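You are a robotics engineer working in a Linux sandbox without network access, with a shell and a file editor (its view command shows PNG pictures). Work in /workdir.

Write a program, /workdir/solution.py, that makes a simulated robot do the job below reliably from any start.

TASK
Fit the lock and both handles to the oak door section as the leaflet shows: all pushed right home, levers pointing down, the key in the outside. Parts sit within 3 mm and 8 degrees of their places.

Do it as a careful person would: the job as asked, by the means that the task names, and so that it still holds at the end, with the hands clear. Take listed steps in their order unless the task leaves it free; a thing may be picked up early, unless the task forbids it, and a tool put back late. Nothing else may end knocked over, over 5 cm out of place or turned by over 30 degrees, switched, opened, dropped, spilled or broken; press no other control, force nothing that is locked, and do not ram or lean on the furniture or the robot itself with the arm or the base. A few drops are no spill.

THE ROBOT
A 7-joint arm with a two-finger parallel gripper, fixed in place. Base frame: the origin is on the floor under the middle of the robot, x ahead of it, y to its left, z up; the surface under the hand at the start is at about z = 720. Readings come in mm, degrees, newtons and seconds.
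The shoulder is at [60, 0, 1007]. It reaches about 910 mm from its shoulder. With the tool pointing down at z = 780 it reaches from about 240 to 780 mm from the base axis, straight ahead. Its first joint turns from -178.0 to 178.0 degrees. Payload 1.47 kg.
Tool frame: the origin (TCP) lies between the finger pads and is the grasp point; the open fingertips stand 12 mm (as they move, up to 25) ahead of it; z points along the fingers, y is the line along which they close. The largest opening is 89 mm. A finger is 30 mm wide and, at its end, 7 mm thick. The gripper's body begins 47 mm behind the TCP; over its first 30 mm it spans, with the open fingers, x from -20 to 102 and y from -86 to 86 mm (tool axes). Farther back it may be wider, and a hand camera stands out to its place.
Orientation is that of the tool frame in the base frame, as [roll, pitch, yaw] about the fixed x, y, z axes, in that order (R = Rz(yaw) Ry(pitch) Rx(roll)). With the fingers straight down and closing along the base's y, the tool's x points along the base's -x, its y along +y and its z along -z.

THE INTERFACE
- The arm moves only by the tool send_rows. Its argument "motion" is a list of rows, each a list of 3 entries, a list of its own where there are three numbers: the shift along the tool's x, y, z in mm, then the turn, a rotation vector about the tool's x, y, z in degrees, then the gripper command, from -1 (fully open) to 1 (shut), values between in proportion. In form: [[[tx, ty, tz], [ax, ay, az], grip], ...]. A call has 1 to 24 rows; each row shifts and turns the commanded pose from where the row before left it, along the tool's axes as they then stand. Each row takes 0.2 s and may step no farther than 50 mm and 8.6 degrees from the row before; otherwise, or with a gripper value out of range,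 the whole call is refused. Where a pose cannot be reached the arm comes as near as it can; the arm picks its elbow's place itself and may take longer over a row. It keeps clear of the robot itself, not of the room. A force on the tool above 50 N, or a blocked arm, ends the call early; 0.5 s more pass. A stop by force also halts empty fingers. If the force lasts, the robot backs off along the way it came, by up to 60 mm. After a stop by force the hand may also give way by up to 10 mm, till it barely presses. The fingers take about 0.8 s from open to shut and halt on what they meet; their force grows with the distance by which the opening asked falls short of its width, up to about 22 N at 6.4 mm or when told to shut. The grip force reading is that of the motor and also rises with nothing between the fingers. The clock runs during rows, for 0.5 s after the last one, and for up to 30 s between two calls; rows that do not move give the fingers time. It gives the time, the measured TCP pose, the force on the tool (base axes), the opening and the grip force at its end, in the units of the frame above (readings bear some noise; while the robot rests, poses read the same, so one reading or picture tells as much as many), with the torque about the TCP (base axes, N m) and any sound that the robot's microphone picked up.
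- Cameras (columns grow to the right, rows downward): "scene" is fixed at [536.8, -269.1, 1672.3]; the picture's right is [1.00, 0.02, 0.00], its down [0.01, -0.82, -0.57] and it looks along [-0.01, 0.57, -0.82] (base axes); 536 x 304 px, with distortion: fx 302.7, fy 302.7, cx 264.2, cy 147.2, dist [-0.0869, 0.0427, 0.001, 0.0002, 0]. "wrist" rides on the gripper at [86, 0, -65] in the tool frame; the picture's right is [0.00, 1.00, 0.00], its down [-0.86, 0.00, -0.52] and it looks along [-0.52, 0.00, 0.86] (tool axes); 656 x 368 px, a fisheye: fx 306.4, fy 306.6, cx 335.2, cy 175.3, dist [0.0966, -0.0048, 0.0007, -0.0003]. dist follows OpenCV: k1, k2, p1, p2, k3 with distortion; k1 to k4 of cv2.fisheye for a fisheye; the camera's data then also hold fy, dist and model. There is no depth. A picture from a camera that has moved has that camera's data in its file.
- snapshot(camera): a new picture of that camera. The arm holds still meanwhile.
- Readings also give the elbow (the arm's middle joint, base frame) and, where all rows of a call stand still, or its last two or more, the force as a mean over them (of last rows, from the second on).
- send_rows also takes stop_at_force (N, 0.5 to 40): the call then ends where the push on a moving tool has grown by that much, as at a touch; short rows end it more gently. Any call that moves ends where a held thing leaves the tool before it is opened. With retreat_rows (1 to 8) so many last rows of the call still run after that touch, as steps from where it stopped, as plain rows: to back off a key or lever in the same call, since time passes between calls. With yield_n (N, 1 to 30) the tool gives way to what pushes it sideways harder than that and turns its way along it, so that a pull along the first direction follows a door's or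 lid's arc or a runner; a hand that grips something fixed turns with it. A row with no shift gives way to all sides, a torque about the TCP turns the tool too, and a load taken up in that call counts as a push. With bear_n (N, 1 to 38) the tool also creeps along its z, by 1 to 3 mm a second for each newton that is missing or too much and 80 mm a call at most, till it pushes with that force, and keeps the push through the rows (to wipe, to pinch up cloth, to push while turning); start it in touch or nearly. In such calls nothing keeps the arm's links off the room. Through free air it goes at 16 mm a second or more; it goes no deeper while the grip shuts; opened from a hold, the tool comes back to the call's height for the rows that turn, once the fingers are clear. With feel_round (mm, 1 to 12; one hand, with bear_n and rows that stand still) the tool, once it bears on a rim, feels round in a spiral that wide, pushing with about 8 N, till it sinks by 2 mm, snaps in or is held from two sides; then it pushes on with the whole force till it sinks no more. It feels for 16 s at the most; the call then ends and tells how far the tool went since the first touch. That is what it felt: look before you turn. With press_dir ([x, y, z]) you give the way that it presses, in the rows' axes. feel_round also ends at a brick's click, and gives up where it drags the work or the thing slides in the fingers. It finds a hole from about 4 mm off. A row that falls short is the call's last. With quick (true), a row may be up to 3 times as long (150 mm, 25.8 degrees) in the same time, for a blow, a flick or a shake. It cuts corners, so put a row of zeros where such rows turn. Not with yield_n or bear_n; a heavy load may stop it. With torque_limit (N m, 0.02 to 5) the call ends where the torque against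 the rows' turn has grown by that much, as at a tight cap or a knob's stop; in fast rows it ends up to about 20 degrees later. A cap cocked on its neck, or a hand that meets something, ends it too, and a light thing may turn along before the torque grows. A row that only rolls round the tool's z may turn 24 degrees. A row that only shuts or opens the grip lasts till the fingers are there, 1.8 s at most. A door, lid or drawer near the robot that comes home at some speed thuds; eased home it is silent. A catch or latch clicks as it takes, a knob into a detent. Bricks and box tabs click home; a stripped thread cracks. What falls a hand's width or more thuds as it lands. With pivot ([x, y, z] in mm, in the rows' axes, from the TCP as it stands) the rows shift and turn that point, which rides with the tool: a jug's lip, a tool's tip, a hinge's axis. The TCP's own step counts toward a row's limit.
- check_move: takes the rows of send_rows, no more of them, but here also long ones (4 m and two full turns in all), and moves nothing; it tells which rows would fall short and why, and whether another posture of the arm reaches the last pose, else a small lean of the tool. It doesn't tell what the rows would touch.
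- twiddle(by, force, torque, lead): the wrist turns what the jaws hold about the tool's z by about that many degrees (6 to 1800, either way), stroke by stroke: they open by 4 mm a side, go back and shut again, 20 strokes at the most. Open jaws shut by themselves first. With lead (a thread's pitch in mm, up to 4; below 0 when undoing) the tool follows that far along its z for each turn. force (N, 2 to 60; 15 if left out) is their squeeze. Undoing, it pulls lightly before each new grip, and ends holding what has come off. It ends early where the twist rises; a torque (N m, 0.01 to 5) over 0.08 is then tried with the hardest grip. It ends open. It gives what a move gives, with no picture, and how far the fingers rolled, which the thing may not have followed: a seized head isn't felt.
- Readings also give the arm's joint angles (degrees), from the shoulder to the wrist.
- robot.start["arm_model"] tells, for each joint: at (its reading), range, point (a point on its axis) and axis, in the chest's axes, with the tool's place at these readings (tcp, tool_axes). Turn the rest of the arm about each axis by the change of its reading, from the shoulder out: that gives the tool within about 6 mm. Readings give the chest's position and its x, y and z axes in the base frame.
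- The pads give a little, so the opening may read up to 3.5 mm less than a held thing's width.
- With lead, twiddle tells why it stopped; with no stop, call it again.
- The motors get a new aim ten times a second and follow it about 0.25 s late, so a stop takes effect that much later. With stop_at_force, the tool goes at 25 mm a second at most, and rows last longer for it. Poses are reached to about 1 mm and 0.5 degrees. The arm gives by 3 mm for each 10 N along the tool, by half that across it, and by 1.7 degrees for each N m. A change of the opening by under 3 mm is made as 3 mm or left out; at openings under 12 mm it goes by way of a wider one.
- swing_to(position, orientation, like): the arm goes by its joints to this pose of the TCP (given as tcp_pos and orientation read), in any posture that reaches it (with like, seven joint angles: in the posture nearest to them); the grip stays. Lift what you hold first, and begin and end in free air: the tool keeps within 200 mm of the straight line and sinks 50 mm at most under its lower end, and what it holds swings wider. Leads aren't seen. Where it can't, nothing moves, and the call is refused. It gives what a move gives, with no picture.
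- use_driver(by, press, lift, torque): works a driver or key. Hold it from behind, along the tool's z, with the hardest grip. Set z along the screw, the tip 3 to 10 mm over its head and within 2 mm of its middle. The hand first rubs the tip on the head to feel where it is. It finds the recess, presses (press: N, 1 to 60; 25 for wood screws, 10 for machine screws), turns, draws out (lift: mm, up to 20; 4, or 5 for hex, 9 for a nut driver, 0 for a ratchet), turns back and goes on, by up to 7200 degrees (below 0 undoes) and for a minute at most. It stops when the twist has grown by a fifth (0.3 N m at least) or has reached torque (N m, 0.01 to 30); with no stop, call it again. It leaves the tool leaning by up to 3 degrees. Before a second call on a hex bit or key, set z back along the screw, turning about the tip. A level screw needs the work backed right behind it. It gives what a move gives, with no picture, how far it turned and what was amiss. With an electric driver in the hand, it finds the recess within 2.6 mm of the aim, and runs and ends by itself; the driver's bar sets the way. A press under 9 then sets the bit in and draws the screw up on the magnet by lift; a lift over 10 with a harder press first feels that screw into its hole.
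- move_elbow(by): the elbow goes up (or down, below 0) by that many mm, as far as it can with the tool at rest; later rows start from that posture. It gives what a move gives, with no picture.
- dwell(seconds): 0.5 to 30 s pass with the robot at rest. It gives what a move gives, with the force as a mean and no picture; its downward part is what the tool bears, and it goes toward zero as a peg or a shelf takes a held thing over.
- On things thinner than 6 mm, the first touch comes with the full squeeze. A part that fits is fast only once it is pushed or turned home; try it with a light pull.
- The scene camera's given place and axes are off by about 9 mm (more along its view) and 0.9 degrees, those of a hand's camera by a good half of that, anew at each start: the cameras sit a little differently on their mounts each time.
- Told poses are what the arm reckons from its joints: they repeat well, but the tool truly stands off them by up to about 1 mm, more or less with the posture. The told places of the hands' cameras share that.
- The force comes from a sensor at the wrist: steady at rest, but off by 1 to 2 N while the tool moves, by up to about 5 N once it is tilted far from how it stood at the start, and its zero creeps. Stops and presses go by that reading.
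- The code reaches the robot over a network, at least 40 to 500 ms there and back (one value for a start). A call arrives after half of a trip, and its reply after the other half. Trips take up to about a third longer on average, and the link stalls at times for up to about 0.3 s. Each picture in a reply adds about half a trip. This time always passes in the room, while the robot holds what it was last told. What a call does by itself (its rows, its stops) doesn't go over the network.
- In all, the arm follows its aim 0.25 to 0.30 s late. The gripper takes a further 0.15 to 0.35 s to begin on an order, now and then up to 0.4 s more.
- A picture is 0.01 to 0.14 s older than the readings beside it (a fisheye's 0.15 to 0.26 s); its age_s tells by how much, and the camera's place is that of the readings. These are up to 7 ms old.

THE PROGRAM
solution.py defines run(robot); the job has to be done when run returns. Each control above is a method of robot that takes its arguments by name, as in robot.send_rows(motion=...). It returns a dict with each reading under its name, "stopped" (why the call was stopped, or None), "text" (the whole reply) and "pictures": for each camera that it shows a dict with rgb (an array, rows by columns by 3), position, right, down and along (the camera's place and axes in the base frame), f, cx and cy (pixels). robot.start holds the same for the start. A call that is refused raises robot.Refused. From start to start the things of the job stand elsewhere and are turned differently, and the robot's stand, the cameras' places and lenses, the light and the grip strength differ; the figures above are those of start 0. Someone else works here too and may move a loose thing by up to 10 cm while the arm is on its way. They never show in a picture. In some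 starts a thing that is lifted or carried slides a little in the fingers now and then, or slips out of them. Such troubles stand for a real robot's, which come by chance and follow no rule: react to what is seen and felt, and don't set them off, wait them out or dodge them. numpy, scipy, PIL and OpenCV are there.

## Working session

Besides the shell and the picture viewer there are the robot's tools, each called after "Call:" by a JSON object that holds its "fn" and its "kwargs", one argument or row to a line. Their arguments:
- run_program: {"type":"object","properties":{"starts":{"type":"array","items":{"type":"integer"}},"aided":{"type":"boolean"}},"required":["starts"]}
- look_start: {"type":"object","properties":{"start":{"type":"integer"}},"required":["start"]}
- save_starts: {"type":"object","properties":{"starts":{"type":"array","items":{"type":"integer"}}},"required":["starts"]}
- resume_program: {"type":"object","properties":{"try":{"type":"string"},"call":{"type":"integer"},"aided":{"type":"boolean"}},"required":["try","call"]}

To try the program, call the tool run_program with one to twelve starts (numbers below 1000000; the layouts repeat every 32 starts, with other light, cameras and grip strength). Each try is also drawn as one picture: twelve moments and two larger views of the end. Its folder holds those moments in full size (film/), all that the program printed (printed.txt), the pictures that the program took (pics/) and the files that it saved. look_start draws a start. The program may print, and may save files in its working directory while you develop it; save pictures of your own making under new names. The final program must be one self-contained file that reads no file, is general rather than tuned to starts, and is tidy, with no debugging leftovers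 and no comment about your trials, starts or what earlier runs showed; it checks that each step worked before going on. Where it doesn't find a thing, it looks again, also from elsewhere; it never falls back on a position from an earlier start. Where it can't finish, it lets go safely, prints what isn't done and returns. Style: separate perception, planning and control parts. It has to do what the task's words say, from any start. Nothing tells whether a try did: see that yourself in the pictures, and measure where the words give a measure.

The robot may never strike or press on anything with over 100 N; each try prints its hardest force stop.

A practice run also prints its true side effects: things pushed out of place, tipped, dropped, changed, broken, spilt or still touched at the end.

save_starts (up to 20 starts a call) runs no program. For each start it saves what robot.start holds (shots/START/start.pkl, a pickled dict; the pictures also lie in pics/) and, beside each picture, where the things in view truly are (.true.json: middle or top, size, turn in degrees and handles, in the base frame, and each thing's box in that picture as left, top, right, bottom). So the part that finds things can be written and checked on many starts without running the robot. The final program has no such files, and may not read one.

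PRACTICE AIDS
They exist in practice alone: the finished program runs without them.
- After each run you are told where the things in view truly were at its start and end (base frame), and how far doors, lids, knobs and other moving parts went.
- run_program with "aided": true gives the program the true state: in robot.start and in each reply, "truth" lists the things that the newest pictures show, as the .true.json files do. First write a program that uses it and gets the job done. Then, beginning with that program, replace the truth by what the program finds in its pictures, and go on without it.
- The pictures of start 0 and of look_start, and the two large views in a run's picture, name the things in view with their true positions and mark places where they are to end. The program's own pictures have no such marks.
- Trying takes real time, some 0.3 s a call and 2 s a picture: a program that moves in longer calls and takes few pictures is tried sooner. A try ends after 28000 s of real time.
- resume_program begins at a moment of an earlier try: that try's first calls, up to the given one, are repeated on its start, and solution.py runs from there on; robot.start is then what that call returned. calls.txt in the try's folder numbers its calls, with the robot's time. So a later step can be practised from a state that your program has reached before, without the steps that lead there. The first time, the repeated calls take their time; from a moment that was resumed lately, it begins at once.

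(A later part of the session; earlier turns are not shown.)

```bash
cd /workdir && cat src/models.py src/kinds.py src/fit.py
```

```text
# =============================================================================
# Models of the hand and of the things on the bench
# =============================================================================

FULL_OPENING = 88.8
BOARD_THICKNESS = 8.6
DOOR_HEIGHT = 190.0                 # from the bench to the door's upper edge


def fingertip(opening):
    """How far the fingertips stand ahead of the TCP; they swing on an arc."""
    return np.sqrt(55.0 ** 2 - (opening / 2 - 9) ** 2) - 30


def add_fingers(shape, opening):
    tip, pad = fingertip(opening), opening / 2
    for side in (-1, 1):
        shape.box(-15, 15, side * pad, side * (pad + 7.5), tip - 42, tip, edges=False)
        shape.box(-10.5, 10.5, side * (pad + 3), side * (pad + 13), tip - 42, tip - 11, edges=False)
        link = np.array([[pad + 3, tip - 44], [pad + 21, tip - 38], [pad + 50, tip - 68], [pad + 50, tip - 88], [10, -85]])
        shape.prism(link * (side, 1), -15, 15, ALONG_X, edges=False)
    return shape


@lru_cache(maxsize=None)
def fingers_shape(opening):
    return add_fingers(Shape(), opening)


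@lru_cache(maxsize=None)
def hand_shape(opening):
    """The whole hand; all but the fingers is some mm oversize."""
    shape = add_fingers(Shape(), opening)
    shape.box(-25, 25, -57, 57, -85, -44, edges=False).box(-42, 42, -54, 54, -160, -80, edges=False)
    shape.box(-63, -30, -30, 30, -130, -80, edges=False)
    shape.prism(arc((0, 0), 48, count=9)[:-1], -300, -160, edges=False)
    return shape.prism([[30, -142], [121, -113], [121, -57], [67, -57], [30, -112]], -20, 20, ALONG_Y, edges=False)


def keyhole(centre, radius, end, half):
    """The profile of a lock cylinder, its stem towards -x."""
    neck = np.degrees(np.arcsin(half / radius))
    return np.r_[arc(centre, radius, neck - 180, 180 - neck), [[end, centre[1] + half], [end, centre[1] - half]]]


def door_shape():
    """Origin on the upper edge; x towards the spindle's end, y from the outside to the inside."""
    shape = Shape(5).tint(YELLOW, (-110, 0, -20), (110, 0, -20), 16)
    shape.box(-135, 135, -64.8, 64.8, -DOOR_HEIGHT, -179.5).box(-120, 120, -22, 22, -180, -115, edges=False)
    shape.box(-119.7, 119.7, -22.1, 22.1, -115.2, 0).mark(rectangle(-95.5, 95.5, -11.2, 11.2), 0)
    for side in (-1, 1):
        for outline in (arc((36, -50), 8.7), arc((17, -50), 3.25), arc((55, -50), 3.25), keyhole((-30, -50), 9.2, -55.3, 5.75)):
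            shape.mark(outline, side * 22.1, ALONG_Y, 2.5)
        shape.mark(rectangle(-65.3, 5.3, -106.5, -88), side * 22.1, ALONG_Y)
        gusset = np.array([[22.1, -89.9], [31.9, -89.9], [60.5, -179.5], [22.1, -179.5]]) * (side, 1)
        shape.prism(gusset, 89.7, 112.2, ALONG_X).prism(gusset, -112.2, -89.7, ALONG_X)
    return shape


def board_shape(row):
    """A parts board with a lever block and two disc slots in a row at this y; origin on its top."""
    shape = Shape(5).tint(YELLOW, (-140, 0, 0), (140, 0, 0)).tint(YELLOW, (-60, -80, 0), (-60, 80, 0))
    shape.box(-154.8, 154.8, -89.9, 89.9, -BOARD_THICKNESS, 0).box(-124.8, -85.1, row - 19.8, row + 19.8, 0, 56.5)
    shape.mark(arc((-105, row), 10.3, 22.5, 382.5, 9), 56.5, spacing=2.5)
    for x in (20, 110):
        shape.box(x - 30.1, x + 30.1, row - 13.2, row + 13.2, 0, 12.2).mark(rectangle(x - 21.9, x + 21.9, row - 5.2, row + 5.2), 12.2)
    return shape


def lock_board_shape():
    return board_shape(-45).box(-49.7, 109.9, 33.8, 66.8, 0, 28).mark(rectangle(-40.8, 101, 42.2, 58.4), 28)


def cylinder_board_shape():
    shape = board_shape(45).box(-44, -26, -56, -28, 0, 14.5, edges=False)
    for x0, x1, y in ((19, 61, -60), (19, 61, -20), (98, 128, -60), (98, 128, 0)):
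        shape.box(x0, x1, y - 4, y + 4, 0, 17.5, edges=False)
    return shape


def leaflet_shape(depth, height):
    """A leaflet on its stand; origin on the bench, the printed side towards -y."""
    foot, top = -depth / 2, depth / 2 - 37
    shape = Shape(8).tint(GREY, (-200, 0, 1), (200, 0, 1))
    shape.prism([[foot, 0], [top, height], [top + 3, height - 2], [foot + 4, 0]], -210, 210, ALONG_X, edges=False)
    shape.box(-210, 210, foot, -foot, 0, 1.5, edges=False)
    shape.line([[-210, foot, 2], [-210, top, height], [210, top, height], [210, foot, 2], [-210, foot, 2]])
    shape.line([[-210, foot + 6, 2], [-210, -foot, 2], [210, -foot, 2], [210, foot + 6, 2]])
    rib = [[-foot - 10, 2], [foot + 0.72 * (top - foot) + 4, 0.72 * height], [foot + 5, 2]]
    for x in (-126, 126):
        shape.prism(rib, x - 1, x + 1, ALONG_X, edges=False).line(lift(np.array(rib[:2]), x, ALONG_X))
    return shape


def lock_shape():
    """Origin on the middle of the faceplate, the latch towards +x."""
    shape = Shape(4).tint(GREY, (-76, 0, -1), (-46, 0, -1), 5).tint(GREY, (4, 0, -1), (22, 0, -1), 5).tint(GREY, (66, 0, -1), (76, 0, -1), 2)
    shape.tint(YELLOW, (38, 1, 5), (50, 1, 5), 6).box(-94.7, 94.7, -11, 11, -2.5, 0).box(-69.8, 69.8, -6.5, 6.5, -74, -2.5)
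    shape.prism([[-6.3, 0], [6.3, 0], [6.3, 12.7], [2.5, 12.7]], 32, 56.2, ALONG_X).mark(rectangle(-38, -4.3, -4.9, 4.9), 0)
    for y in (-6.5, 6.5):
        shape.mark(keyhole((-30, -50), 9, -55.3, 5.5), y, ALONG_Y, 3).mark(rectangle(31.7, 40.3, -54.3, -45.7), y, ALONG_Y, 3)
    return shape.mark(arc((-83.2, 0), 2.9), 0, spacing=2).mark(arc((83.2, 0), 2.9), 0, spacing=2)


def cylinder_shape():
    """Origin in the middle of the round part, the stem towards -x."""
    shape = Shape(2).tint(YELLOW, (-12, -25, 0), (-12, 25, 0), 16)
    shape.rod((0, 0), 8.27, -32.8, 32.8, ALONG_Y).box(-24.6, -6.7, -32.8, 32.8, -4.87, 4.87)
    for side in (-1, 1):
        shape.line(lift(arc((0, 0), 8.27, -140, 140), side * 4.7, ALONG_Y))
        shape.mark(rectangle(-6.25, 2.3, -1.1, 1.1), side * 32.8, ALONG_Y, 1)
    return shape


def spindle_shape():
    shape = Shape(4).tint(GREY, (0, -48, 0), (0, 48, 0), 12)
    section = np.concatenate([np.array([[4, -3.2], [4, 3.2]]) @ turn(Z, angle)[:2, :2].T for angle in range(0, 360, 90)])
    shape.prism(section, -53.8, 53.8, ALONG_Y, edges=False).box(-2.9, 2.9, -54.9, 54.9, -2.9, 2.9, edges=False)
    for plane, side in itertools.product((ALONG_Z, ALONG_Z @ turn(Y, 90)), (-1, 1)):
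        shape.mark(rectangle(-3.2, 3.2, -53.8, 53.8), side * 4, plane)
    for side in (-1, 1):
        shape.mark(rectangle(-2.9, 2.9, -2.9, 2.9), side * 54.9, ALONG_Y, 2)
    return shape


def plate_shape():
    shape = Shape(2.5).tint(GREY, (-12, 0, 15), (12, 0, 15), 6).tint(GREY, (-12, 0, -15), (12, 0, -15), 6)
    shape.rod((0, 0), 24.7, -4.8, 4.8, ALONG_Y)
    for y in (-4.8, 4.8):
        shape.mark(keyhole((7.6, 0), 9.45, -17, 6), y, ALONG_Y)
    return shape


def rose_shape():
    """Origin on the face that meets the door, the pegs towards +y."""
    shape = Shape(2.5).tint(GREY, (-12, -5, 15), (12, -5, 15), 6).tint(GREY, (-12, -5, -15), (12, -5, -15), 6)
    shape.rod((0, 0), 24.7, -9.8, 0, ALONG_Y)
    for x in (-19.2, 19.2):
        shape.rod((x, 0), 2.75, 0, 12.4, ALONG_Y)
    return shape.mark(arc((0, 0), 7.1), 0, ALONG_Y).mark(arc((0, 0), 7.1), -9.8, ALONG_Y)


def lever_shape():
    """Origin at the socket's mouth, which faces +y; the grip points along -z."""
    shape = Shape(3).tint(GREY, (0, -6, 0), (0, -50, 0), 5).tint(GREY, (0, -46.6, -12), (0, -46.6, -108), 10)
    shape.rod((0, 0), 9.3, -58.3, 0, ALONG_Y).rod((0, -46.6), 9.1, -114.5, -9.3, ALONG_Z, (True, False))
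    return shape.mark(rectangle(-4.4, 4.4, -4.4, 4.4), 0, ALONG_Y, 2)


def key_shape():
    """Origin at the shoulder, the blade towards +y."""
    corners = (((7, -5.5), 0), ((-7, -5.5), 90), ((-7, -21.4), 180), ((7, -21.4), 270))
    bow = np.concatenate([arc(centre, 5.45, angle, angle + 90, 4) for centre, angle in corners])
    shape = Shape(2).tint(RED, (-7, -6, 0), (-7, -21, 0)).tint(RED, (7, -6, 0), (7, -21, 0)).prism(bow, -3.9, 3.9, edges=False)
    for z in (-3.9, 3.9):
        shape.mark(bow, z).mark(arc((0, -19.7), 2.1), z)
    shape.box(-4.3, 4.4, 0, 25.4, -1, 1, edges=False).line([[4.5, 0, 0], [4.5, 4, 0]])
    return shape.line([[-4.3, 0, 0], [-4.3, 22.4, 0], [0, 25.4, 0]])
class Kind:
    """A kind of thing: its shape, how it may lie, and where it belongs in the door.

    twins are turns that leave the shape as it is, doubts are moves after which it looks much the same.
    A part goes in along entry, in its own frame, on or into its anchor; a through part may go either way.
    A wheel can stand anywhere on its rim.
    """

    def __init__(self, name, shape, attitudes=(np.eye(4),), twins=(), doubts=(), homes=(), holders=None,
                 entry=Y, anchor=None, through=False, wheel=False):
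        self.name, self.shape, self.attitudes, self.doubts, self.homes = name, shape, attitudes, doubts, homes
        self.twins, self.holders = [np.eye(4), *twins], holders or {}
        self.entry, self.anchor, self.through, self.wheel = entry, anchor, through, wheel

    @cached_property
    def rests(self):
        return resting(self.shape, self.attitudes, np.clip(600 / self.shape.radius, 5, 15))

    @cached_property
    def tumbles(self):
        """Poses in which the thing touches a level top in any attitude at all."""
        ups = [up for up in VIEW_DIRECTIONS if all(apply(twin, up) @ (3, 2, 9) <= up @ (3, 2, 9) + 1 for twin in self.twins)]
        return resting(self.shape, [inv(frame((0, 0, 0), X, up)) for up in ups], 15)

    def levelled(self, T):
        """The poses near T in which the thing rests as it does on a level top or in a holder."""
        ups = np.array([twin[:3, :3] @ attitude[2, :3] for attitude in (*self.attitudes, np.eye(4)) for twin in self.twins])
        if self.wheel:
            ups = np.r_[ups[np.abs(ups[:, 1]) > 0.1], [unit(T[2, :3] * (1, 0, 1))]]
        swings = np.cross(np.unique(ups[ups @ T[2, :3] > 0.96].round(4), axis=0), T[2, :3])
        return [T @ shift(self.shape.centre) @ twist([0, 0, 0, *np.degrees(swing)]) @ shift(-self.shape.centre) for swing in swings]


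def both_faces(home):
    """A home on the door's outside, and the one opposite."""
    return [home, shift(home[:3, 3] * (1, -1, 1)) @ turn(Z, 180)]


def either_way(axis, *lengths):
    return [shift(sign * length * axis) for length in lengths for sign in (-1, 1)]


def common_holders(row):
    """Poses, on a board, of parts in the holders that both boards have."""
    return {LEVER: [shift(-105, row, 115) @ turn(Z, a) @ shift(0, 46.6, 0) for a in range(0, 360, 15)],
            PLATE: [shift(20, row, 25.4) @ turn(Z, a) for a in (0, 180)],
            ROSE: [shift(110, row, 25.4) @ turn(Z, a) @ shift(0, 4.9, 0) for a in (0, 180)]}


LOCK = Kind("lock", lock_shape(), [np.eye(4), turn(X, 86.5), turn(X, -86.5)], doubts=[turn(Z, 180)], homes=[np.eye(4)], entry=-Z)
CYLINDER = Kind("cylinder", cylinder_shape(), [turn(Y, -8), turn(X, 90)], [turn(X, 180)], homes=[shift(-30, 0, -50)], through=True)
SPINDLE = Kind("spindle", spindle_shape(), doubts=either_way(Y, 5), homes=[shift(36, 0, -50)], through=True,
               twins=[turn(Z, a) @ turn(Y, b) for a in (0, 180) for b in (0, 90, 180, 270)][1:])
PLATE = Kind("keyhole plate", plate_shape(), [turn(X, 90), *(turn(Y, a) for a in range(-90, 91, 45))], [turn(X, 180)],
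             [turn(Y, a) for a in range(45, 360, 45)], [shift(-38, -27, -50), shift(-38, 27, -50) @ turn(X, 180)],
             anchor=CYLINDER, wheel=True)
ROSE = Kind("rose", rose_shape(), [turn(X, 90), turn(X, -60), *(turn(Y, a) for a in range(0, 180, 45))], [turn(Y, 180)],
            [*(shift(0, -9.8, 0) @ turn(Z, 180) @ turn(Y, a) for a in range(0, 180, 45)), *(turn(Y, a) for a in range(30, 180, 30))],
            both_faces(shift(36, -22, -50)), wheel=True)
LOOK_ALIKES = {PLATE: (ROSE, shift(0, 4.9, 0)), ROSE: (PLATE, shift(0, -4.9, 0))}
LEVER = Kind("lever", lever_shape(), [turn(Y, 90), turn(Y, -90)], homes=both_faces(shift(36, -32, -50)),
             doubts=either_way(Y, 7) + either_way(Z, 7, 15), anchor=SPINDLE)
KEY = Kind("key", key_shape(), twins=[turn(Y, 180)], homes=[shift(-32, -33, -50)], anchor=CYLINDER)
PARTS = LOCK, LEVER, CYLINDER, SPINDLE, KEY, PLATE, ROSE       # the easiest to tell apart come first

DOOR = Kind("door", door_shape(), doubts=[turn(Z, 180), *either_way(X, 12, 24)])
BOARDS = (Kind("lock board", lock_board_shape(),
               holders={**common_holders(-45), LOCK: [shift(30, 50, 74) @ turn(Z, a) for a in (0, 180)]}),
          Kind("cylinder board", cylinder_board_shape(),
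               holders={**common_holders(45), CYLINDER: [shift(48.1, -40, 22.8)], SPINDLE: [shift(115, -30, 18.4)],
                        KEY: [shift(-35, -26.7, 18.6)]}))
LEAFLETS = tuple(Kind("leaflet", leaflet_shape(*size), doubts=either_way(Y, 12, 25)) for size in ((235, 236), (193, 265)))


class Item(Thing):
    """A thing of a known kind: how well the last pictures bore it out, its home once it is fitted, and the grips that failed on it."""

    def __init__(self, kind, T):
        super().__init__(kind.shape, T)
        self.kind, self.support, self.home, self.failed = kind, 0.0, None, []
def fit(things, pictures, others, give, reaches, about=None, mount_give=(1e-4,) * 6):
    """Move the things, as one body, until their edges lie on those in the pictures.

    give tells how far they may be from where they are now: six spreads along and about the axes of the
    frame about, or else the base's axes. With mount_give, the camera's place on the hand is corrected too.
    """
    about, mount = shift(things[0].centre) if about is None else about, pictures[0].mount
    stiffness, drift = 1 / np.r_[give, mount_give] ** 2.0, np.zeros(12)
    for reach in reaches:
        found = [Edges(picture, thing, [*things, *others], reach) for picture in pictures for thing in things]
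        for spread in np.geomspace(0.7 * reach, max(0.25 * reach, 0.6), 4):
            H, g = np.diag(stiffness), -stiffness * drift
            for edges in (edges for edges in found if len(edges.points)):
                ways, trust = edges.misses(spread)
                J = edges.slopes(about)
                weighted = J.T * trust / max(0.7, 0.5 * spread) ** 2
                H, g = H + weighted @ J, g + weighted @ ways
            step = np.linalg.solve(H, g)
            for thing in things:
                thing.T = about @ twist(step[:6]) @ inv(about) @ thing.T
            about, mount.T, drift = about @ twist(step[:6]), mount.T @ twist(step[6:]), drift + step


def edge_support(thing, pictures, others=()):
    """From 0 to 1, how well the edges in the pictures bear the thing out."""
    things = [thing, *(other for other in others if other is not thing)]
    trust = np.concatenate([Edges(picture, thing, things, 2).misses(1.0)[1] for picture in pictures])
    return trust.sum() / (len(trust) + 20)


def support(thing, pictures, others=()):
    """From 0 to 1, how well the pictures bear the thing out, by its edges and its colour."""
    others, probes, misfit = [other for other in others if other is not thing], apply(thing.T, thing.shape.probes), [[0]]
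    for picture in pictures:
        tones = picture.sample(picture.project(probes)[None])[0]
        misfit.append(colour_misfit(tones)[range(len(probes)), thing.shape.colours][picture.visible(probes, others)])
    found = [edges for edges in (Edges(picture, thing, [thing, *others], 4) for picture in pictures) if len(edges.points)]
    agreement = sum(len(edges.points) * edges.agreement() for edges in found) / (sum(len(edges.points) for edges in found) + 20)
    return agreement * (1 - 0.6 * np.concatenate(misfit).mean())


def best_pictures(points, pictures, others, count, margin=0):
    """For each point, the pictures that show it best: near, not at their rim, and with nothing more than margin before it."""
    costs = []
    for picture in pictures:
        off_centre = np.abs(picture.project(points) / picture.size - 0.5).max(1)
        cost = np.linalg.norm(points - picture.eye, axis=1) * (1 + 8 * (off_centre - 0.4).clip(0))
        costs.append(np.where(picture.visible(points + 12 * Z + margin * unit(picture.eye - points), others), cost, np.inf))
    return [[pictures[k] for k in np.argsort(cost)[:count] if cost[k] < 800] for cost in np.reshape(costs, (len(pictures), len(points))).T]


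def match(shape, poses, spot, moves, picture):
    """How well the shape matches the picture, for each move away from spot and each of the poses there."""
    centres = spot + poses[:, :3, :3] @ shape.centre + poses[:, :3, 3]
    middle = centres.mean(0)
    views = np.argmax(np.einsum("nji,nj->ni", poses[:, :3, :3], picture.eye - centres) @ VIEW_DIRECTIONS.T, 1)
    points, tangents = np.stack([shape.template(view) for view in views], 1) @ poses[:, :3, :3].transpose(0, 2, 1)
    probes = shape.probes @ poses[:, :3, :3].transpose(0, 2, 1)
    points = np.concatenate([points, probes], 1) + spot + poses[:, None, :3, 3]
    pixels = picture.project(points)
    along = picture.project(points[:, :tangents.shape[1]] + tangents) - pixels[:, :tangents.shape[1]]
    layer = np.round(np.arctan2(along[..., 1], along[..., 0]) / np.pi * EDGE_WAYS).astype(int) % EDGE_WAYS
    layer = np.c_[layer, np.tile(EDGE_WAYS + shape.colours, (len(poses), 1))]
    scale = int(np.clip(round(search_step(shape) * picture.focal[0] / np.linalg.norm(middle - picture.eye) / 2.4), 1, 5))
    maps = picture.evidence(scale)
    cell = np.clip(np.round((pixels + 0.5) / scale - 0.5).astype(int) + BORDER, 0, np.array(maps.shape[:0:-1]) - 1)
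    index = np.ravel_multi_index((layer, cell[..., 1], cell[..., 0]), maps.shape)
    steps = np.round((picture.project(middle + moves) - picture.project(middle)) / scale).astype(int) @ (1, maps.shape[2])
    return np.array([maps.take(index + step, mode="clip").sum(1) for step in steps]) / (60 * tangents.shape[1])


def search_step(shape):
    return np.clip(shape.radius / 12, 3.75, 15)


def search(shape, poses, spots, pictures, others, margin=0, count=24):
    """The likeliest poses of the shape, each one of the given poses moved to within CELL / 2 of a spot."""
    steps = round(CELL / search_step(shape))
    moves = np.array([(a, b, 0) for a, b in itertools.product(((np.arange(steps) + 0.5) / steps - 0.5) * CELL, repeat=2)])
    height = np.mean(poses[:, 2, :3] @ shape.centre + poses[:, 2, 3])
    found = []
    for spot, views in zip(spots, best_pictures(spots + height * Z, pictures, others, 4, margin)):
        if views:
            scores = sum(match(shape, poses, spot, moves, picture) for picture in views) / (len(views) + 0.5)
            for k in np.argsort(-scores.max(0))[:8]:
                found.append((scores[:, k].max(), shift(spot + moves[scores[:, k].argmax()]) @ poses[k]))
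    chosen = []
    for _, T in sorted(found, key=lambda entry: -entry[0])[:60 * count]:
        steps = (inv(T) @ np.array(chosen).reshape(-1, 4, 4))[:, :3]
        gaps = np.linalg.norm(steps @ np.r_[shape.centre, 1] - shape.centre, axis=1)
        crowded = np.sum(gaps < shape.radius) >= 5
        alike = np.any((gaps < 2 * search_step(shape)) & (np.trace(steps, axis1=1, axis2=2) > 2.88))
        if not crowded and not alike and all(other.distance(apply(T, shape.outline), 0) > -9 for other in others):
            chosen.append(T)
        if len(chosen) == count:
            break
    return chosen


CELL = 60.0


def resting(shape, attitudes, step, span=360):
    """Poses of the shape at rest on z = 0 with its centre over the origin, turned round in steps."""
    poses = []
    for attitude in attitudes:
        centre = apply(attitude, shape.centre)
        grounded = shift(-centre[0], -centre[1], -apply(attitude, shape.outline)[:, 2].min()) @ attitude
        poses += [turn(Z, angle) @ grounded for angle in np.arange(0, span, step)]
    return np.array(poses)


def spots_round(centre, radius):
    steps = np.arange(-(radius // CELL), radius // CELL + 1) * CELL
    return np.array([centre + (a, b, 0) for a, b in itertools.product(steps, steps) if np.hypot(a, b) <= radius])
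```

```bash
cd /workdir && cat src/arm.py src/grips.py src/debug.py xdrop.py sv.py se.py
```

```text
# =============================================================================
# Control: the arm, the hand and the hand camera
# =============================================================================

MOST_ROWS = 24


class Setback(Exception):
    """A step went wrong in a way that calls for a new look and a new plan."""


def told_pose(reply):
    return pose(Rotation.from_euler("xyz", reply["orientation"], degrees=True).as_matrix(), reply["tcp_pos"])


class Arm:
    """Moves the tool and keeps track of it: tool is where it is, goal where the motors were last told to take it."""

    def __init__(self, robot):
        self.robot, self.opening = robot, FULL_OPENING
        self.note(robot.start)
        view = robot.start["pictures"]["wrist"]
        self.mount = Mount(inv(self.tool) @ frame(view["position"], view["right"], view["along"]))

    def note(self, reply, goal=None, trust=0.0):
        """Take in the readings. A goal that was followed is kept, but drawn towards the measured pose by trust."""
        self.tool, self.q = told_pose(reply), np.array(reply["joint angles"], float)
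        self.width, self.force = max(0.0, reply["width"]), np.array(reply["wrist_force"], float)
        give = np.array([2.5, 1.0]) + np.array([0.8, 0.2]) * max(0, np.linalg.norm(self.force) - 2)
        followed = goal is not None and not reply["stopped"] and np.all(gap_between(goal, self.tool) < give)
        self.goal = blend(goal, self.tool, trust) if followed else self.tool

    def send(self, poses, **options):
        """One call through these poses; whether it ran to its end.

        The robot takes shifts in tenths of a mm, and its joints stick in short steps.
        """
        rows, goal = [], self.goal
        for T in poses:
            step = untwist(inv(goal) @ T)
            rows.append([step[:3].round(1).tolist(), step[3:].round(2).tolist(), 1 - 2 * self.opening / FULL_OPENING])
            goal = goal @ twist(rows[-1][0] + rows[-1][1])
        reply = self.robot.send_rows(motion=rows, **options)
        self.note(reply, None if "bear_n" in options else goal, 0.35 * (max(np.linalg.norm(row[0]) for row in rows) > 2))
        return not reply["stopped"]

    def follow(self, poses, **options):
        """Lead the tool through the poses and let it come to rest; whether it got there."""
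        poses = [T for A, B in zip([self.goal, *poses], [*poses, poses[-1]]) for T in in_steps(A, B, 44, 7.5)]
        while poses:
            poses[:1] = in_steps(self.goal, poses[0], 48, 8.3)
            batch, poses = poses[:MOST_ROWS], poses[MOST_ROWS:]
            if not self.send(batch, **options) or gap_between(self.tool, batch[-1])[0] > 20:
                return False
        return True

    def go(self, leg):
        """Go along a leg: by the joints if it gives a posture and that isn't refused; whether the tool got there."""
        if leg.posture is not None:
            goal = leg.poses[-1]
            angles = Rotation.from_matrix(goal[:3, :3]).as_euler("xyz", degrees=True)
            with contextlib.suppress(self.robot.Refused):
                self.note(self.robot.swing_to(position=goal[:3, 3].tolist(), orientation=angles.tolist(), like=leg.posture.tolist()))
                return gap_between(self.tool, goal)[0] < 20
        return self.follow(leg.poses)

    def slide(self, goal, step, force=None):
        """Go straight to the goal in steps of this length, or until the push grows by force."""
        return self.follow(in_steps(self.goal, goal, step, 3), **({"stop_at_force": force} if force else {}))

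    def press(self, goal, force):
        """Push straight on to the goal, making up for how the arm gives, or until the push has grown by force; then ease off."""
        way, unloaded, aim = unit((goal - self.goal)[:3, 3]), self.force, goal
        for _ in range(5):
            left = force - max(0, (unloaded - self.force) @ way)
            if left < 1 or not self.slide(aim, 1.0, left) or (goal - self.tool)[:3, 3] @ way < 0.5:
                break
            aim = raised(self.goal, ((goal - self.tool)[:3, 3] @ way) * way)
        self.slide(self.tool, 2)

    def touch_down(self, reach, force):
        """Sink by small steps until the tool is pushed up with this force; its pose then, or None."""
        start, unloaded = self.goal, self.force[2]
        for depth in np.arange(0.5, reach, 0.5):
            self.send([raised(start, -depth * Z)])
            if self.force[2] - unloaded > force:
                return self.tool
        return None

    def feel_in(self, way, width, force):
        """Bear on a rim along the way, feel round for the hole, and push on into it."""
        self.send([self.goal] * 2, bear_n=force, feel_round=width, press_dir=(way @ self.tool[:3, :3]).tolist())

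    def rest(self, rows):
        """Hold still for so many rows; the opening then."""
        self.send([self.goal] * rows)
        return self.width

    def open_to(self, opening):
        if abs(opening - self.opening) > 0.5:
            self.opening = min(opening, FULL_OPENING)
            self.send([self.goal])
            self.send([self.goal])

    def picture(self):
        return Picture(self.robot.snapshot(camera="wrist")["pictures"]["wrist"], self.tool, self.width, self.mount)
# =============================================================================
# Planning: ways to hold each kind of part, and how it goes into the door
# =============================================================================

PAD_HALF = 15.0
ODD = 3.0                           # the cost of grips that are meant for parts in odd places
FEELS = [(0, 0, 0), (0.7, 0, 0), (-0.7, 0, 0), (0, 0.7, 0), (0, -0.7, 0), (0, 0, 2), (0, 0, -2),
         (1.4, 0, 0), (-1.4, 0, 0), (1.0, 1.0, 0), (-1.0, -1.0, 0), (1.0, -1.0, 0), (-1.0, 1.0, 0)]     # sideways, upwards, roll


class Contact:
    """Where the pads touch a part: along a line on either side of a point, on flat or on round faces."""

    def __init__(self, point, closing, line, length, width, flat):
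        self.point, self.closing, self.line = np.array(point, float), closing, line
        self.length, self.width, self.flat = length, width, flat

    def grips(self, approach, leans, offsets, depths, cost=0.0, exact=True):
        """Grips whose pads cover enough of the line: turned about the closing axis, moved sideways, and more or less deep."""
        spots = np.linspace(-0.5, 0.5, 21)[:, None] * self.length * self.line
        spots = spots + np.array([-1, 1])[:, None, None] * (0 if self.flat else 2.5) * np.cross(self.closing, self.line)
        for lean, offset, depth in itertools.product(leans, offsets, depths):
            ahead = apply(turn(self.closing, lean), approach)
            side = unit(np.cross(self.closing, ahead))
            covered = np.all((np.abs(spots @ side - offset) < PAD_HALF - 0.5) & (spots @ ahead < depth - 0.3), 0)
            cover = covered.mean() * self.length / min(self.length, 24)
            place = self.point + offset * side - (fingertip(self.width) - depth) * ahead
            for sign in (1, -1) if cover > 0.55 else ():
                yield Grip(self, frame(place, sign * side, ahead), cost + 2 * max(0, 1 - cover) + max(0, 7 - depth) / 15, exact)

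    def corner_grips(self, approach, leans, dip, cost=0.0, exact=True):
        """Leaning grips for a part that lies flat: the pads' lowest corner goes no deeper than dip."""
        for lean in leans:
            ahead = apply(turn(self.closing, lean), approach)
            side = unit(np.cross(self.closing, ahead))
            corner = dip * approach + np.sign(lean) * np.cross(self.closing, approach) * -1.2
            place = self.point + corner - np.sign(side @ approach) * PAD_HALF * side - fingertip(self.width) * ahead
            for sign in (1, -1):
                yield Grip(self, frame(place, sign * side, ahead), cost + abs(lean) / 60, exact)

    def seated(self, held):
        """The part's pose in the tool frame once the pads have centred and squared it."""
        axis = held[:3, :3] @ (self.closing if self.flat else self.line)
        square = np.sign(axis[1]) * Y if self.flat else unit(axis * (1, 0, 1))
        point, swing = apply(held, self.point), np.cross(axis, square)
        return shift(point * (1, 0, 1)) @ turn(unit(swing), np.degrees(np.linalg.norm(swing))) @ shift(-point) @ held


class Grip:
    """The tool's pose in a part's frame. Only exact grips serve to fit the part; the others just move it."""

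    def __init__(self, contact, tool, cost=0.0, exact=True):
        self.contact, self.tool, self.cost, self.exact, self.width = contact, tool, cost, exact, contact.width


def lock_grips():
    for x in (0, -15, 12):
        faceplate = Contact((x, 0, -1.2), Y, X, 60, 22, True)
        yield from faceplate.grips(-Z, range(-45, 46, 15), [0], [8], abs(x) / 30)
        for skew in (-12, -7, 7, 12):
            yield from faceplate.grips(apply(turn(X, skew), -Z), (-15, 0, 15), [0], [8], abs(x) / 30 + abs(skew) / 8, False)
        for approach in (Y, -Y):
            yield from Contact((x, 0, -37), Z, X, 60, 74, True).grips(approach, (-12, 0, 12), [0], (2, 4), abs(x) / 30, False)
    for x in (-50, 0, 50):
        yield from Contact((x, 0, -55), Y, X, 40, 13, True).grips(Z, range(-90, 91, 30), [0], [8], ODD, False)
        yield from Contact((1.5 * x, 0, -1.2), Y, X, 36, 22, True).grips(-Z, range(-90, 91, 30), [0], [8], ODD, False)
        for approach in (Y, -Y):
            yield from Contact((x, 0, -37), Z, X, 40, 74, True).grips(approach, range(-90, 91, 30), [0], (2, 4), ODD, False)


def cylinder_grips():
    for side, end, roll in itertools.product((-1, 1), (-1, 1), (0, -8, 8)):
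        closing, approach = apply(turn(Y, roll), [X, side * Z])
        contact = Contact((-8.2, end * 22.8, 0), closing, Y, 20, 32.8, False)
        yield from contact.grips(approach, range(-30, 31, 10), (-7, -4.5, 0, 4.5, 7), (3, 4.5, 6), abs(roll) / 8)
        yield from contact.grips(approach, (-90, -65, -45, 45, 65, 90), [0], [4], ODD, False)
    for y in (-20, 0, 20):
        yield from Contact((0, y, 0), Z, Y, 24, 16.5, False).grips(X, range(0, 360, 30), [0], [5], ODD, False)
    yield from Contact((-8, 0, 0), Y, X, 30, 65.6, True).grips(Z, range(0, 360, 30), [0], [3], ODD, False)


def spindle_grips():
    for roll in (0, 90, 180, 270):
        closing, approach = apply(turn(Y, roll), [X, -Z])
        yield from Contact((0, 0, 0), closing, Y, 60, 7.8, True).grips(approach, range(-33, 34, 11), [0], (2.5, 7))
        for y in (-42, -22, 22, 42):
            yield from Contact((0, y, 0), closing, Y, 24, 7.8, True).grips(approach, range(-90, 91, 18), [0], (2.5, 5), ODD, False)


def disc_grips(middle):
    for roll in range(0, 360, 10):
        closing, approach = apply(turn(Y, roll), [X, -Z])
        contact = Contact((0, middle, 0), closing, Y, 9.7, 49.4, False)
        yield from contact.grips(approach, range(-60, 61, 15), (-11.5, -9, 0, 9, 11.5), (4, 7))
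        for face in (Y, -Y):
            yield from contact.grips(face, [0], [0], [3.6], exact=False)
            yield from contact.corner_grips(face, (-36, -30, -24, -15, 15, 24, 30, 36), 3.6, 0.5)
        yield from Contact(middle * Y - 17 * approach, Y, closing, 20, 9.7, True).grips(approach, (-30, 0, 30), [0], [4], ODD, False)


def lever_grips():
    for y in (-40, -36, -44):
        yield from Contact((0, y, 0), X, Y, 36, 18.6, True).grips(-Z, range(-30, 31, 10), [0], (20, 12), abs(y + 40) / 20)
    for z, face, roll in itertools.product((-40, -32, -50, -62), (0, 180), (0, -8, 8, -16, 16, -28, 28)):
        closing, approach = apply(turn(Z, face + roll), [Y, -X])
        contact, cost = Contact((0, -46.6, z), closing, Z, 60, 18.2, False), abs(z + 40) / 20 + abs(roll) / 40
        yield from contact.grips(approach, [0], [0], (6, 4), cost, False)
        for dip in (7.6, 6.2):
            yield from contact.corner_grips(approach, (-45, -38, -31, -24, -15, 15), dip, cost + (7.6 - dip) / 3, False)
    for roll in range(0, 360, 20):
        closing, approach = apply(turn(Z, roll), [Y, -X])
        for z in (-30, -65, -100):
            yield from Contact((0, -46.6, z), closing, Z, 28, 18.2, False).grips(approach, range(-90, 91, 30), [0], [5], ODD, False)
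        closing, approach = apply(turn(Y, roll), [X, -Z])
        yield from Contact((0, -16, 0), closing, Y, 30, 18.6, False).grips(approach, range(-90, 91, 30), [0], [5], ODD, False)


def key_grips():
    for approach in (Z, -Z):
        yield from Contact((0, -13.5, 0), X, Y, 16, 24.8, True).grips(approach, range(-30, 31, 10), (-5, 5), (2.5, 7))
        yield from Contact((0, -0.7, 0), Y, X, 8, 52.2, True).grips(approach, (-20, 0, 20), (-9, 0, 9), [2.5], ODD, False)
    for closing, approach, width in ((X, Z, 24.8), (Z, X, 7.8)):
        contact = Contact((0, -13.5, 0), closing, Y, 16, width, True)
        yield from contact.grips(approach, range(0, 360, 20), (-12, 0, 12), (2.5, 5), ODD, False)


class Fitting:
    """How a kind of part is put into the door.

    It first meets something when depth short of home. It may be let go when most_short from home and
    pushed on, with the fingers open by straddle, at its back. Its leading end lies front ahead of its
    origin and reaches down by sole; if that end is a pair of pegs, they stand so far to either side.
    """

    def __init__(self, grips, depth, most_short, back, front=0.0, sole=0.0, straddle=0, pegs=0.0):
        self.grips, self.depth, self.most_short, self.back = list(grips), depth, most_short, np.array(back, float)
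        self.front, self.sole, self.straddle, self.pegs = front, sole, straddle, pegs


FITTINGS = {LOCK: Fitting(lock_grips(), 74, 34, (12, 0, 0)),
            CYLINDER: Fitting(cylinder_grips(), 55, 16, (-8, -33, 0), 33, 8.5),
            SPINDLE: Fitting(spindle_grips(), 77, 44, (0, -55, 0), 55, 4),
            PLATE: Fitting(disc_grips(0), 11, 3, (0, -5, 0), 5, 25, 41),
            ROSE: Fitting(disc_grips(-4.9), 33, 4, (0, -10, 0), 12.5, 2.75, 24, 19.2),
            LEVER: Fitting(lever_grips(), 23, 3, (0, -58.3, 0), 0, 9.5),
            KEY: Fitting(key_grips(), 25.4, 2, (0, -26.9, 0), 25.4, 1)}
STEPS = (LOCK,), (CYLINDER, SPINDLE), (PLATE, ROSE), (LEVER,), (KEY,)      # the leaflet's order


# ---------------- development harness ----------------
import pickle, time, base64, traceback, zlib
np.set_printoptions(suppress=True, linewidth=200, precision=1)
class Cap(Exception): pass
_print=print
def print(*a,**k):
    import sys
    if sys.exc_info()[0] is not None and sys.exc_info()[0] not in (Setback,Cap) and 'file' not in k: L('ERROR',traceback.format_exc())
    if 'file' in k or not a[0].startswith('Trying'): _print(*a,**k)
class G: capped=0; trace=None; calls=0; truth=[]; shots=[]; job=None; t0=0; log=None; clock=0; text=''
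def L(*a):
    print(f'[{G.calls}]',*a,file=G.log,flush=True)
class Counting:
    def __init__(s,r): s.r=r; s.start=r.start; s.Refused=r.Refused
    def __getattr__(s,n):
        f=getattr(s.r,n)
        def g(**k):
            if G.clock>CAP and not G.capped: G.capped=1; L('CAP'); raise Cap()
            rep=f(**k); G.calls+=1; G.clock=rep.get('clock',G.clock)
            if n=='snapshot':
                G.truth=rep.get('truth') or []; G.view={a:b for a,b in rep['pictures']['wrist'].items() if a!='rgb'}
            else:
                G.text=rep['text']; G.trace is not None and G.trace.append(f"{rep['tcp_pos'][2]%10:.1f}/{rep['wrist_force'][2]:.1f}"); ex=[l for l in G.text.split('\n') if any(w in l for w in('sound','hear','click','thud'))]
                if (rep['stopped'] and 'as much as was asked' not in rep['stopped']) or ex: L('   stop:',str(rep['stopped']).replace('stopped in ','').replace('the force on the tool changed by as much as was asked','F').replace('; the commanded pose now lies on the row\'s line, as far along as the tool got','')[:110],'F',np.array(rep['wrist_force']),ex)
            return rep
        return g
ALLK=(DOOR,)+BOARDS+LEAFLETS+PARTS
NAMES={'lock':'sash lock','cylinder':'lock cylinder','spindle':'square spindle','keyhole plate':'keyhole plate','rose':'lever rose','lever':'steel lever','key':'door key'}
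def terr(item):
    e=[item.centre-x['centre'] for x in G.truth if x['name']==NAMES.get(item.kind.name,item.kind.name)]
    return min(e,key=np.linalg.norm) if e else None
def tdepth(i):
    e=terr(Item(i.kind,G.job.scene.home_of(i))); return '' if e is None else f'{-e@G.job.scene.home_of(i)[:3,:3]@i.kind.entry:.1f}'
def state(job):
    sc=job.scene
    return dict(items=[(ALLK.index(i.kind),i.T,i.support,i.home) for i in sc.items],mount=job.arm.mount.T,opening=job.arm.opening,calls=G.calls,tool=job.arm.tool,lost=[(ALLK.index(i.kind),i.T,i.support,i.home) for i in sc.lost])
def wrapm(cls,name,before=None,after=None):
    f=getattr(cls,name)
    def g(*a,**k):
        t=time.process_time(); b=before(*a,**k) if before else None
        r=f(*a,**k)
        if after: after(r,b,time.process_time()-t,*a,**k)
        return r
    setattr(cls,name,g)
def dl(T): return apply(inv(G.job.scene.foot),T[:3,3]).round()
def desc(m):
    if m is None: return 'NONE'
    f=lambda s:f"{steepness(s.tool):.0f}/{wrap(heading(s.tool[:,0])-heading(s.tool[:3,3]-(60,0,0))):.0f} {s.cost:.1f}" if s else '-'
    if m.site is None: return f'CLEAR c{m.cost:.1f} take {f(m.take)}'
    return f"{'HOME%d'%m.site.home if m.site.home is not None else 'st'+str(dl(m.site.T))} c{m.cost:.1f} take {f(m.take)} leave {f(m.leave)} sh{m.leave.short:.0f}"
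def _pic(r,b,t,arm):
    if len(G.shots)%10==9: save()
    G.shots.append(dict(G.view,call=G.calls,q=arm.q,T=arm.tool,width=arm.width,truth=G.truth,state=state(G.job),held=G.job.load and G.job.load.part in G.job.scene.items and (G.job.scene.items.index(G.job.load.part),G.job.load.held)))
wrapm(Arm,'picture',None,_pic)
def _adv(job,part,*a):
    G.states[G.calls]=dict(state(job),bench=job.scene.bench); save()
    L(f'== {part.kind.name} at {dl(shift(part.centre))} clock {G.clock:.0f} cpu {time.process_time():.0f} wall {time.time()-G.t0:.0f}')
wrapm(Job,'advance',_adv)
wrapm(Job,'survey',None,lambda r,b,t,job:L('survey',f'door {job.scene.door.T[:3,3]} {job.scene.door.support:.2f}',' '.join(f'{i.kind.name[:4]} {i.support:.2f}' for i in job.scene.items[1:]),f'{t:.0f}s'))
wrapm(Scene,'review',lambda sc,*a:{i:i.T for i in sc.items},lambda r,b,t,sc,P,*a:L(' review',len(P),' '.join(f"{i.kind.name[:6]} {i.support:.2f} d{np.linalg.norm(apply(T,i.shape.centre)-i.centre):.1f}/{gap_between(T,i.T)[1]:.0f}"+(' GONE' if i not in sc.items else '') for i,T in b.items() if T is not i.T),f'{t:.0f}s'))
def allerr(i,P):
    e=[np.linalg.norm(i.centre-x['centre']) for s in G.shots[-len(P):] for x in s['truth'] if x['name']==NAMES.get(i.kind.name,i.kind.name)]
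    return min(e,default=-1)
wrapm(Scene,'find_missing',lambda sc,*a,**k:list(sc.items),lambda r,b,t,sc,P,*a,**k:L(' found',' '.join(f'{i.kind.name[:6]} {i.support:.2f} {dl(shift(i.centre))} up{i.T[2,:3].round(2)} e{allerr(i,P):.0f}' if i.kind in PARTS and k else i.kind.name[:4] for i in sc.items if i not in b),f'{t:.0f}s'))
wrapm(Scene,'seek',None,lambda r,b,t,sc,kind,spots,P,o,tumbled=False:tumbled and L('  tumbled',kind.name,len(spots),r and f'{r.support:.2f} e{allerr(r,P):.0f}',f'{t:.0f}s'))
wrapm(Scene,'find_hanging',None,lambda r,b,t,sc,p,P:(p.home is not None or p.kind is LOCK) and L('  hanging',p.kind.name,f'{p.support:.2f}',not sc.lacks(p.kind)))
wrapm(Planner,'clearing',None,lambda r,b,t,*a:L(' clearing',desc(r),f'{t:.0f}s'))
wrapm(Planner,'parking',None,lambda r,b,t,*a:L(' parking',desc(r),f'{t:.0f}s'))
wrapm(Job,'nudge',lambda job,p:L(' nudge',p.kind.name,dl(shift(p.centre))),lambda r,b,t,job,p:L(' nudged',dl(shift(p.centre)),f'{t:.0f}s'))
def _search(job,*a):
    G.states[G.calls]=dict(state(job),bench=job.scene.bench); save(); L('== search',[i.kind.name for i in job.scene.lost],[k.name for k in job.scene.missing()])
wrapm(Job,'search',_search)
wrapm(Planner,'next_move',None,lambda r,b,t,pl,part,grip=None,stops=2,at=None:at is None and L(' plan',desc(r),f'{t:.0f}s'))
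wrapm(Planner,'carry_on',None,lambda r,b,t,*a:L(' carry',desc(r)))
wrapm(Planner,'route',None,lambda r,b,t,*a:(r is None or t>2) and L(' route',r and len(r),f'{t:.0f}s','q',G.job.arm.q))
wrapm(Scene,'confirm',lambda sc,p,pic:p.T,lambda r,b,t,sc,p,pic:L(f' confirm {p.support:.2f}',untwist(inv(b)@p.T),'err',terr(p)))
def _see(r,b,t,ld,v):
    it=Item(ld.part.kind,G.job.arm.tool@ld.held); e=terr(it)
    L(f' held {ld.part.support:.2f} w{G.job.arm.width:.1f}',untwist(inv(b)@ld.held),'err',None if e is None else e@G.job.scene.door.T[:3,:3],'SLID' if len(ld.views)==1 and len(ld.supports)>1 else '','DOUBT' if ld.in_doubt else '')
wrapm(Load,'see',lambda ld,v:ld.held,_see)
def _td(r,b,t,arm,reach,force):
    L(f'  touch {force}',None if r is None else f'{b[2,3]-r[2,3]:.2f}',' '.join(G.trace) if G.verbose>1 else ''); G.trace=None
def _td0(arm,*a): G.trace=[]; return arm.tool
wrapm(Arm,'touch_down',_td0,_td)
wrapm(Job,'aim',None,lambda r,b,t,job,site:L('  aim',(r-site.T)[:3,3]@job.scene.door.T[:3,:3],untwist(inv(site.T)@r)[3:]))
wrapm(Scene,'register',lambda sc,pic,base:pic.tool,lambda r,b,t,sc,pic,base:base is not None and G.verbose and L('  reg',(r-b)[:3,3]@sc.door.T[:3,:3]))
wrapm(Scene,'target',None,lambda r,b,t,sc,p,site,pic:p.kind.anchor and site.home is not None and L('  anchor',(r-site.T)[:3,3]@sc.door.T[:3,:3]))
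wrapm(Job,'lead',None,lambda r,b,t,job,T,site,short,*a:(abs(r-short)>0.8 or a[0]==1.2 or short==site.depth+4) and L(f'  lead {short:.1f} -> {r:.1f} F',job.arm.force@job.scene.door.T[:3,:3],'off',(T-site.T)[:3,3]@job.scene.door.T[:3,:3]))
wrapm(Job,'push',lambda job,p,w,f:L(' push',p.kind.name,f))
wrapm(Arm,'slide',None,lambda r,b,t,arm,goal,step,force=None:not r and not G.job.load and L(f'  slide stop {gap_between(arm.tool,goal)[0]:.1f} short F',arm.force@G.job.scene.door.T[:3,:3]))
wrapm(Arm,'press',lambda arm,*a:(arm.tool,arm.force),lambda r,b,t,arm,goal,force:L(f'  press {force} moved',(arm.tool-b[0])[:3,3]@G.job.scene.door.T[:3,:3],'left',(goal-arm.tool)[:3,3]@G.job.scene.door.T[:3,:3]))
wrapm(Job,'pick',None,lambda r,b,t,job,*a:L(' picked F',job.arm.force))
def _insp(r,b,t,sc,P):
    L(' inspect',len(P),' '.join(f"{i.kind.name[:6]}{i.home} {i.support:.2f} {untwist(inv(sc.home_of(i))@i.T)[:3]@i.kind.entry:.1f}({tdepth(i)})" for i,T in b.items() if T is not i.T),'PROUD',[p.kind.name for p in r],'LOST',[i.kind.name for i in b if i not in sc.items],f'{t:.0f}s')
wrapm(Scene,'inspect',lambda sc,*a:{i:i.T for i in sc.fitted()},_insp)
def _init(s,*a):
    Exception.__init__(s,*a); L('SETBACK',*a)
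Setback.__init__=_init
def save(): pickle.dump(dict(shots=G.shots,states=G.states,start=G.start),open('dev.pkl','wb'))
def run(robot):
    G.t0=time.time(); G.log=open('log.txt','w'); G.states={}; G.verbose=1; G.shots=[]; G.calls=0
    robot=Counting(robot)
    if RESUME:
        R=pickle.loads(zlib.decompress(base64.b64decode(RESUME))); robot.start=dict(robot.start,**R['start']); G.calls=R['calls']
    G.start={k:robot.start[k] for k in('arm_model','chest position')}; G.start['pictures']={'wrist':{k:v for k,v in robot.start['pictures']['wrist'].items() if k!='rgb'}}
    if RESUME and 'tcp_pos' not in robot.start: robot.start.update(robot.r.send_rows(motion=[[[0,0,0],[0,0,0],1-2*R['opening']/FULL_OPENING]]),pictures=G.start['pictures']); G.calls+=1
    job=G.job=Job(robot)
    if RESUME:
        sc=job.scene; job.arm.mount.T=R['mount']; job.arm.opening=R['opening']; sc.bench=R['bench']
        for k,T,s,h in R['items']: i=Item(ALLK[k],T); i.support=s; i.home=h; sc.items.append(i)
        for k,T,s,h in R.get('lost',[]): i=Item(ALLK[k],T); i.home=h; sc.lost.append(i)
        sc.door=sc.items[0]; sc.put_up_walls(); job.survey=lambda:None
    if STOP is not None:
        global STEPS
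        STEPS=STEPS[:STOP]
    try: job.run()
    except Exception: L(traceback.format_exc()); print(traceback.format_exc()[-200:])
    finally: L(f'END clock {G.clock:.0f} cpu {time.process_time():.0f} wall {time.time()-G.t0:.0f}'); save()

# ---- practice only: let parts fall on purpose, to exercise the recovery ----
import random
class S: left=None; count=Counter(); per=1; rng=random.Random(); skip=set(); kinds=None
_pick=Job.pick
def pick(job,part,move):
    S.left=None
    _pick(job,part,move)
    if S.count[part.kind]<S.per*(len(part.kind.homes)+1)//2 and S.rng.random()<0.85:
        n=S.rng.random(); S.left=int(45*n) if move.site is not None and move.site.home is not None else int(28*n)
Job.pick=pick
_send=Arm.send
def send(arm,poses,**o):
    job=G.job
    if job.load and S.left is not None and not o:
        if S.left<len(poses):
            k=S.left; S.left=None; S.count[job.load.part.kind]+=1
            rows,goal=[],arm.goal; w=min(arm.width+14,FULL_OPENING)
            for i,T in enumerate(poses[:k+3]):
                st=untwist(inv(goal)@T); rows.append([st[:3].round(1).tolist(),st[3:].round(2).tolist(),1.0 if i<k-2 else 1-2*w/FULL_OPENING]); goal=goal@twist(rows[-1][0]+rows[-1][1])
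            rows=rows[:22]+[[[0,0,0],[0,0,0],1-2*w/FULL_OPENING]]*2
            arm.note(arm.robot.send_rows(motion=rows)); L('DROP',job.load.part.kind.name,dl(arm.tool))
            _send(arm,[arm.goal]*3); return False
        S.left-=len(poses)
    return _send(arm,poses,**o)
Arm.send=send
_asm=Job.assemble
def assemble(job):
    global STEPS
    while not _asm(job):
        kinds=job.next_step(); L('FAILED',[k.name for k in kinds])
        if not kinds: return False
        job.withdraw(); job.searches=9
        STEPS=[tuple(k for k in ks if k not in kinds and not (SPINDLE in kinds and k is LEVER) and not (CYLINDER in kinds and k in (KEY,PLATE))) for ks in STEPS]
        if LOCK in kinds: return False
    return True
Job.assemble=assemble
from ov import *
def pics(run,D,a,b,mount):
    f=sorted(glob.glob(f'runs/{run}/pics/*_wrist.png'),key=lambda n:int(os.path.basename(n).split('_')[0])); f=f[len(f)-len(D['shots']):]
    ks=[k for k,s in enumerate(D['shots']) if a<=s['call']<=b]
    return [Picture(dict(D['shots'][k],rgb=np.array(Image.open(f[k]).convert('RGB'))),D['shots'][k]['T'],D['shots'][k]['width'],mount) for k in ks],[D['shots'][k] for k in ks]
def survey_pics(run):
    D=load_run(run); end=int([l for l in open(f'runs/{run}/log.txt') if ' found ' in l][0][1:].split(']')[0])
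    sc,pl,st=scene_at(D,min(D['states'])); P,S=pics(run,D,0,end,pl.mount)
    return D,sc,pl,P,S
# survey results against the truth
from sv import *
for d in sorted(glob.glob(f'runs/{sys.argv[1]}_start*')):
    D=load_run(d[5:]); S=D['shots']; end=int([l for l in open(d+'/log.txt') if 'survey' in l][0][1:].split(']')[0]); S=[s for s in S if s['call']<=end]
    TR=truths(S); items=[]
    for kk,T,su,h in S[-1]['state']['items']: i=Item(ALLK[kk],T); i.support=su; items.append(i)
    sc=Scene(); sc.items=items
    print(d[14:],' '.join(f"{i.kind.name[:4]}{i.support*100:.0f}"+(f"(e{err(i,TR):.0f})" if err(i,TR)>6 else '') for i in items),'MISSING',[k.name for k in sc.missing()])
```

```bash
cd /workdir && cat ov.py mv.py && cat runs/046_start29/log.txt | cut -c1-250 && cat runs/046_start30/log.txt | cut -c1-250; python3 mv.py r=046 29:20 30:20 26:20 cols=3 2>&1 | tail -3
```

```text
from lab import *
from PIL import Image
kw_off=os.environ.get("OFF",0)
ALLK=(DOOR,)+BOARDS+LEAFLETS+PARTS
def load_run(run):
    return pickle.load(open(f'runs/{run}/dev.pkl','rb'))
def shot(run,D,call,after=True):
    """picture at this call, scene as of the next picture (after) or before"""
    k=[s['call'] for s in D['shots']].index(call); s=D['shots'][k]
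    st=D['shots'][k+1]['state'] if after and k+1<len(D['shots']) else s['state']
    sc=Scene()
    for kk,T,su,h in st['items']: i=Item(ALLK[kk],T); i.support=su; i.home=h; sc.items.append(i)
    sc.door=sc.items[0] if sc.items else None
    f=sorted(glob.glob(f'runs/{run}/pics/*_wrist.png'),key=lambda n:int(os.path.basename(n).split('_')[0])); f=f[len(f)-len(D['shots'])+k-int(kw_off):]
    p=Picture(dict(s,rgb=np.array(Image.open(f[0]).convert('RGB'))),s['T'],s['width'],Mount(st['mount']))
    part=None
    if s['held']:
        h=D['shots'][k+1]['held'] if after and k+1<len(D['shots']) and D['shots'][k+1]['held'] else s['held']
        part=sc.items[h[0]]; part.T=s['T']@h[1]
    return p,sc,part,s
if __name__=='__main__':
    run=sys.argv[1]; D=load_run(run); kw=dict(a.split('=') for a in sys.argv[2:] if '=' in a); ims=[]
    for c in [int(a) for a in sys.argv[2:] if '=' not in a]:
        p,sc,part,s=shot(run,D,c,kw.get('after','1')=='1')
        crop=eval(kw.get('crop','None'))
        ims.append(draw(p,[] if 'plain' in kw else sc.items,float(kw.get('scale',1)),crop,label=c))
    n=int(kw.get('cols',2)); ims+=[0*ims[0]]*(-len(ims)%n)
    cv2.imwrite('ov.png',np.vstack([np.hstack(ims[i:i+n]) for i in range(0,len(ims),n)]))
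def scene_at(D,call):
    st=D['states'][call]; sc=Scene(); sc.bench=st['bench']
    for kk,T,su,h in st['items']: i=Item(ALLK[kk],T); i.support=su; i.home=h; sc.items.append(i)
    sc.door=sc.items[0]; sc.put_up_walls()
    return sc,Planner(Kinematics(D['start']),Mount(st['mount']),sc),st
# mv.py RUN:call RUN:call ... -> ov.png ; takes the first picture at or after the call
from ov import *
kw=dict(a.split('=') for a in sys.argv[1:] if '=' in a); ims=[]; Ds={}
for a in [a for a in sys.argv[1:] if '=' not in a]:
    run,c=a.split(':'); run=run if '_' in run else kw['r']+'_start'+run
    D=Ds.setdefault(run,None) or load_run(run); Ds[run]=D
    c=min(s['call'] for s in D['shots'] if s['call']>=int(c))
    p,sc,part,s=shot(run,D,c,kw.get('after','1')=='1')
    ims.append(draw(p,[] if 'plain' in kw else [i for i in sc.items if i.kind in PARTS or 'all' in kw],float(kw.get('scale',1)),eval(kw.get('crop','None')),others=sc.items,label=f'{run[9:]}:{c}'))
n=int(kw.get('cols',2)); ims+=[0*ims[0]]*(-len(ims)%n)
cv2.imwrite('ov.png',np.vstack([np.hstack(ims[i:i+n]) for i in range(0,len(ims),n)]))
[29]  found cyli lock leaf leaf keyh cyli spin key keyh lock leve leve rose 94s
[37] survey door [442.3 293.3 910. ] 0.60 cyli 0.62 lock 0.46 leaf 0.71 leaf 0.65 keyh 0.56 cyli 0.62 spin 0.64 key 0.73 keyh 0.56 lock 0.66 leve 0.44 leve 0.44 rose 0.56 109s
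[45]   reg [ 0.5 -0.   0.1]
[45]   reg [ 0.1  0.4 -0.2]
[45]   reg [-0.1 -0.1  0.2]
[45]   reg [ 0.3 -0.1  0.4]
[45]  inspect 4  PROUD [] LOST [] 0s
[46] END clock 111 cpu 112 wall 675
[27]  found cyli lock leaf leaf keyh cyli spin key leve keyh lock leve rose 85s
[36] survey door [441.6 363.8 910.5] 0.64 cyli 0.58 lock 0.56 leaf 0.69 leaf 0.62 keyh 0.54 cyli 0.57 spin 0.63 key 0.69 leve 0.45 keyh 0.53 lock 0.65 leve 0.44 rose 0.48 99s
[44]   reg [ 0.3 -0.2  0.1]
[44]   reg [-0.4  0.1 -0. ]
[44]   reg [-0.7  0.1  0.7]
[44]   reg [0.3 0.  2. ]
[44]  inspect 4  PROUD [] LOST [] 0s
[45] END clock 96 cpu 102 wall 614
```

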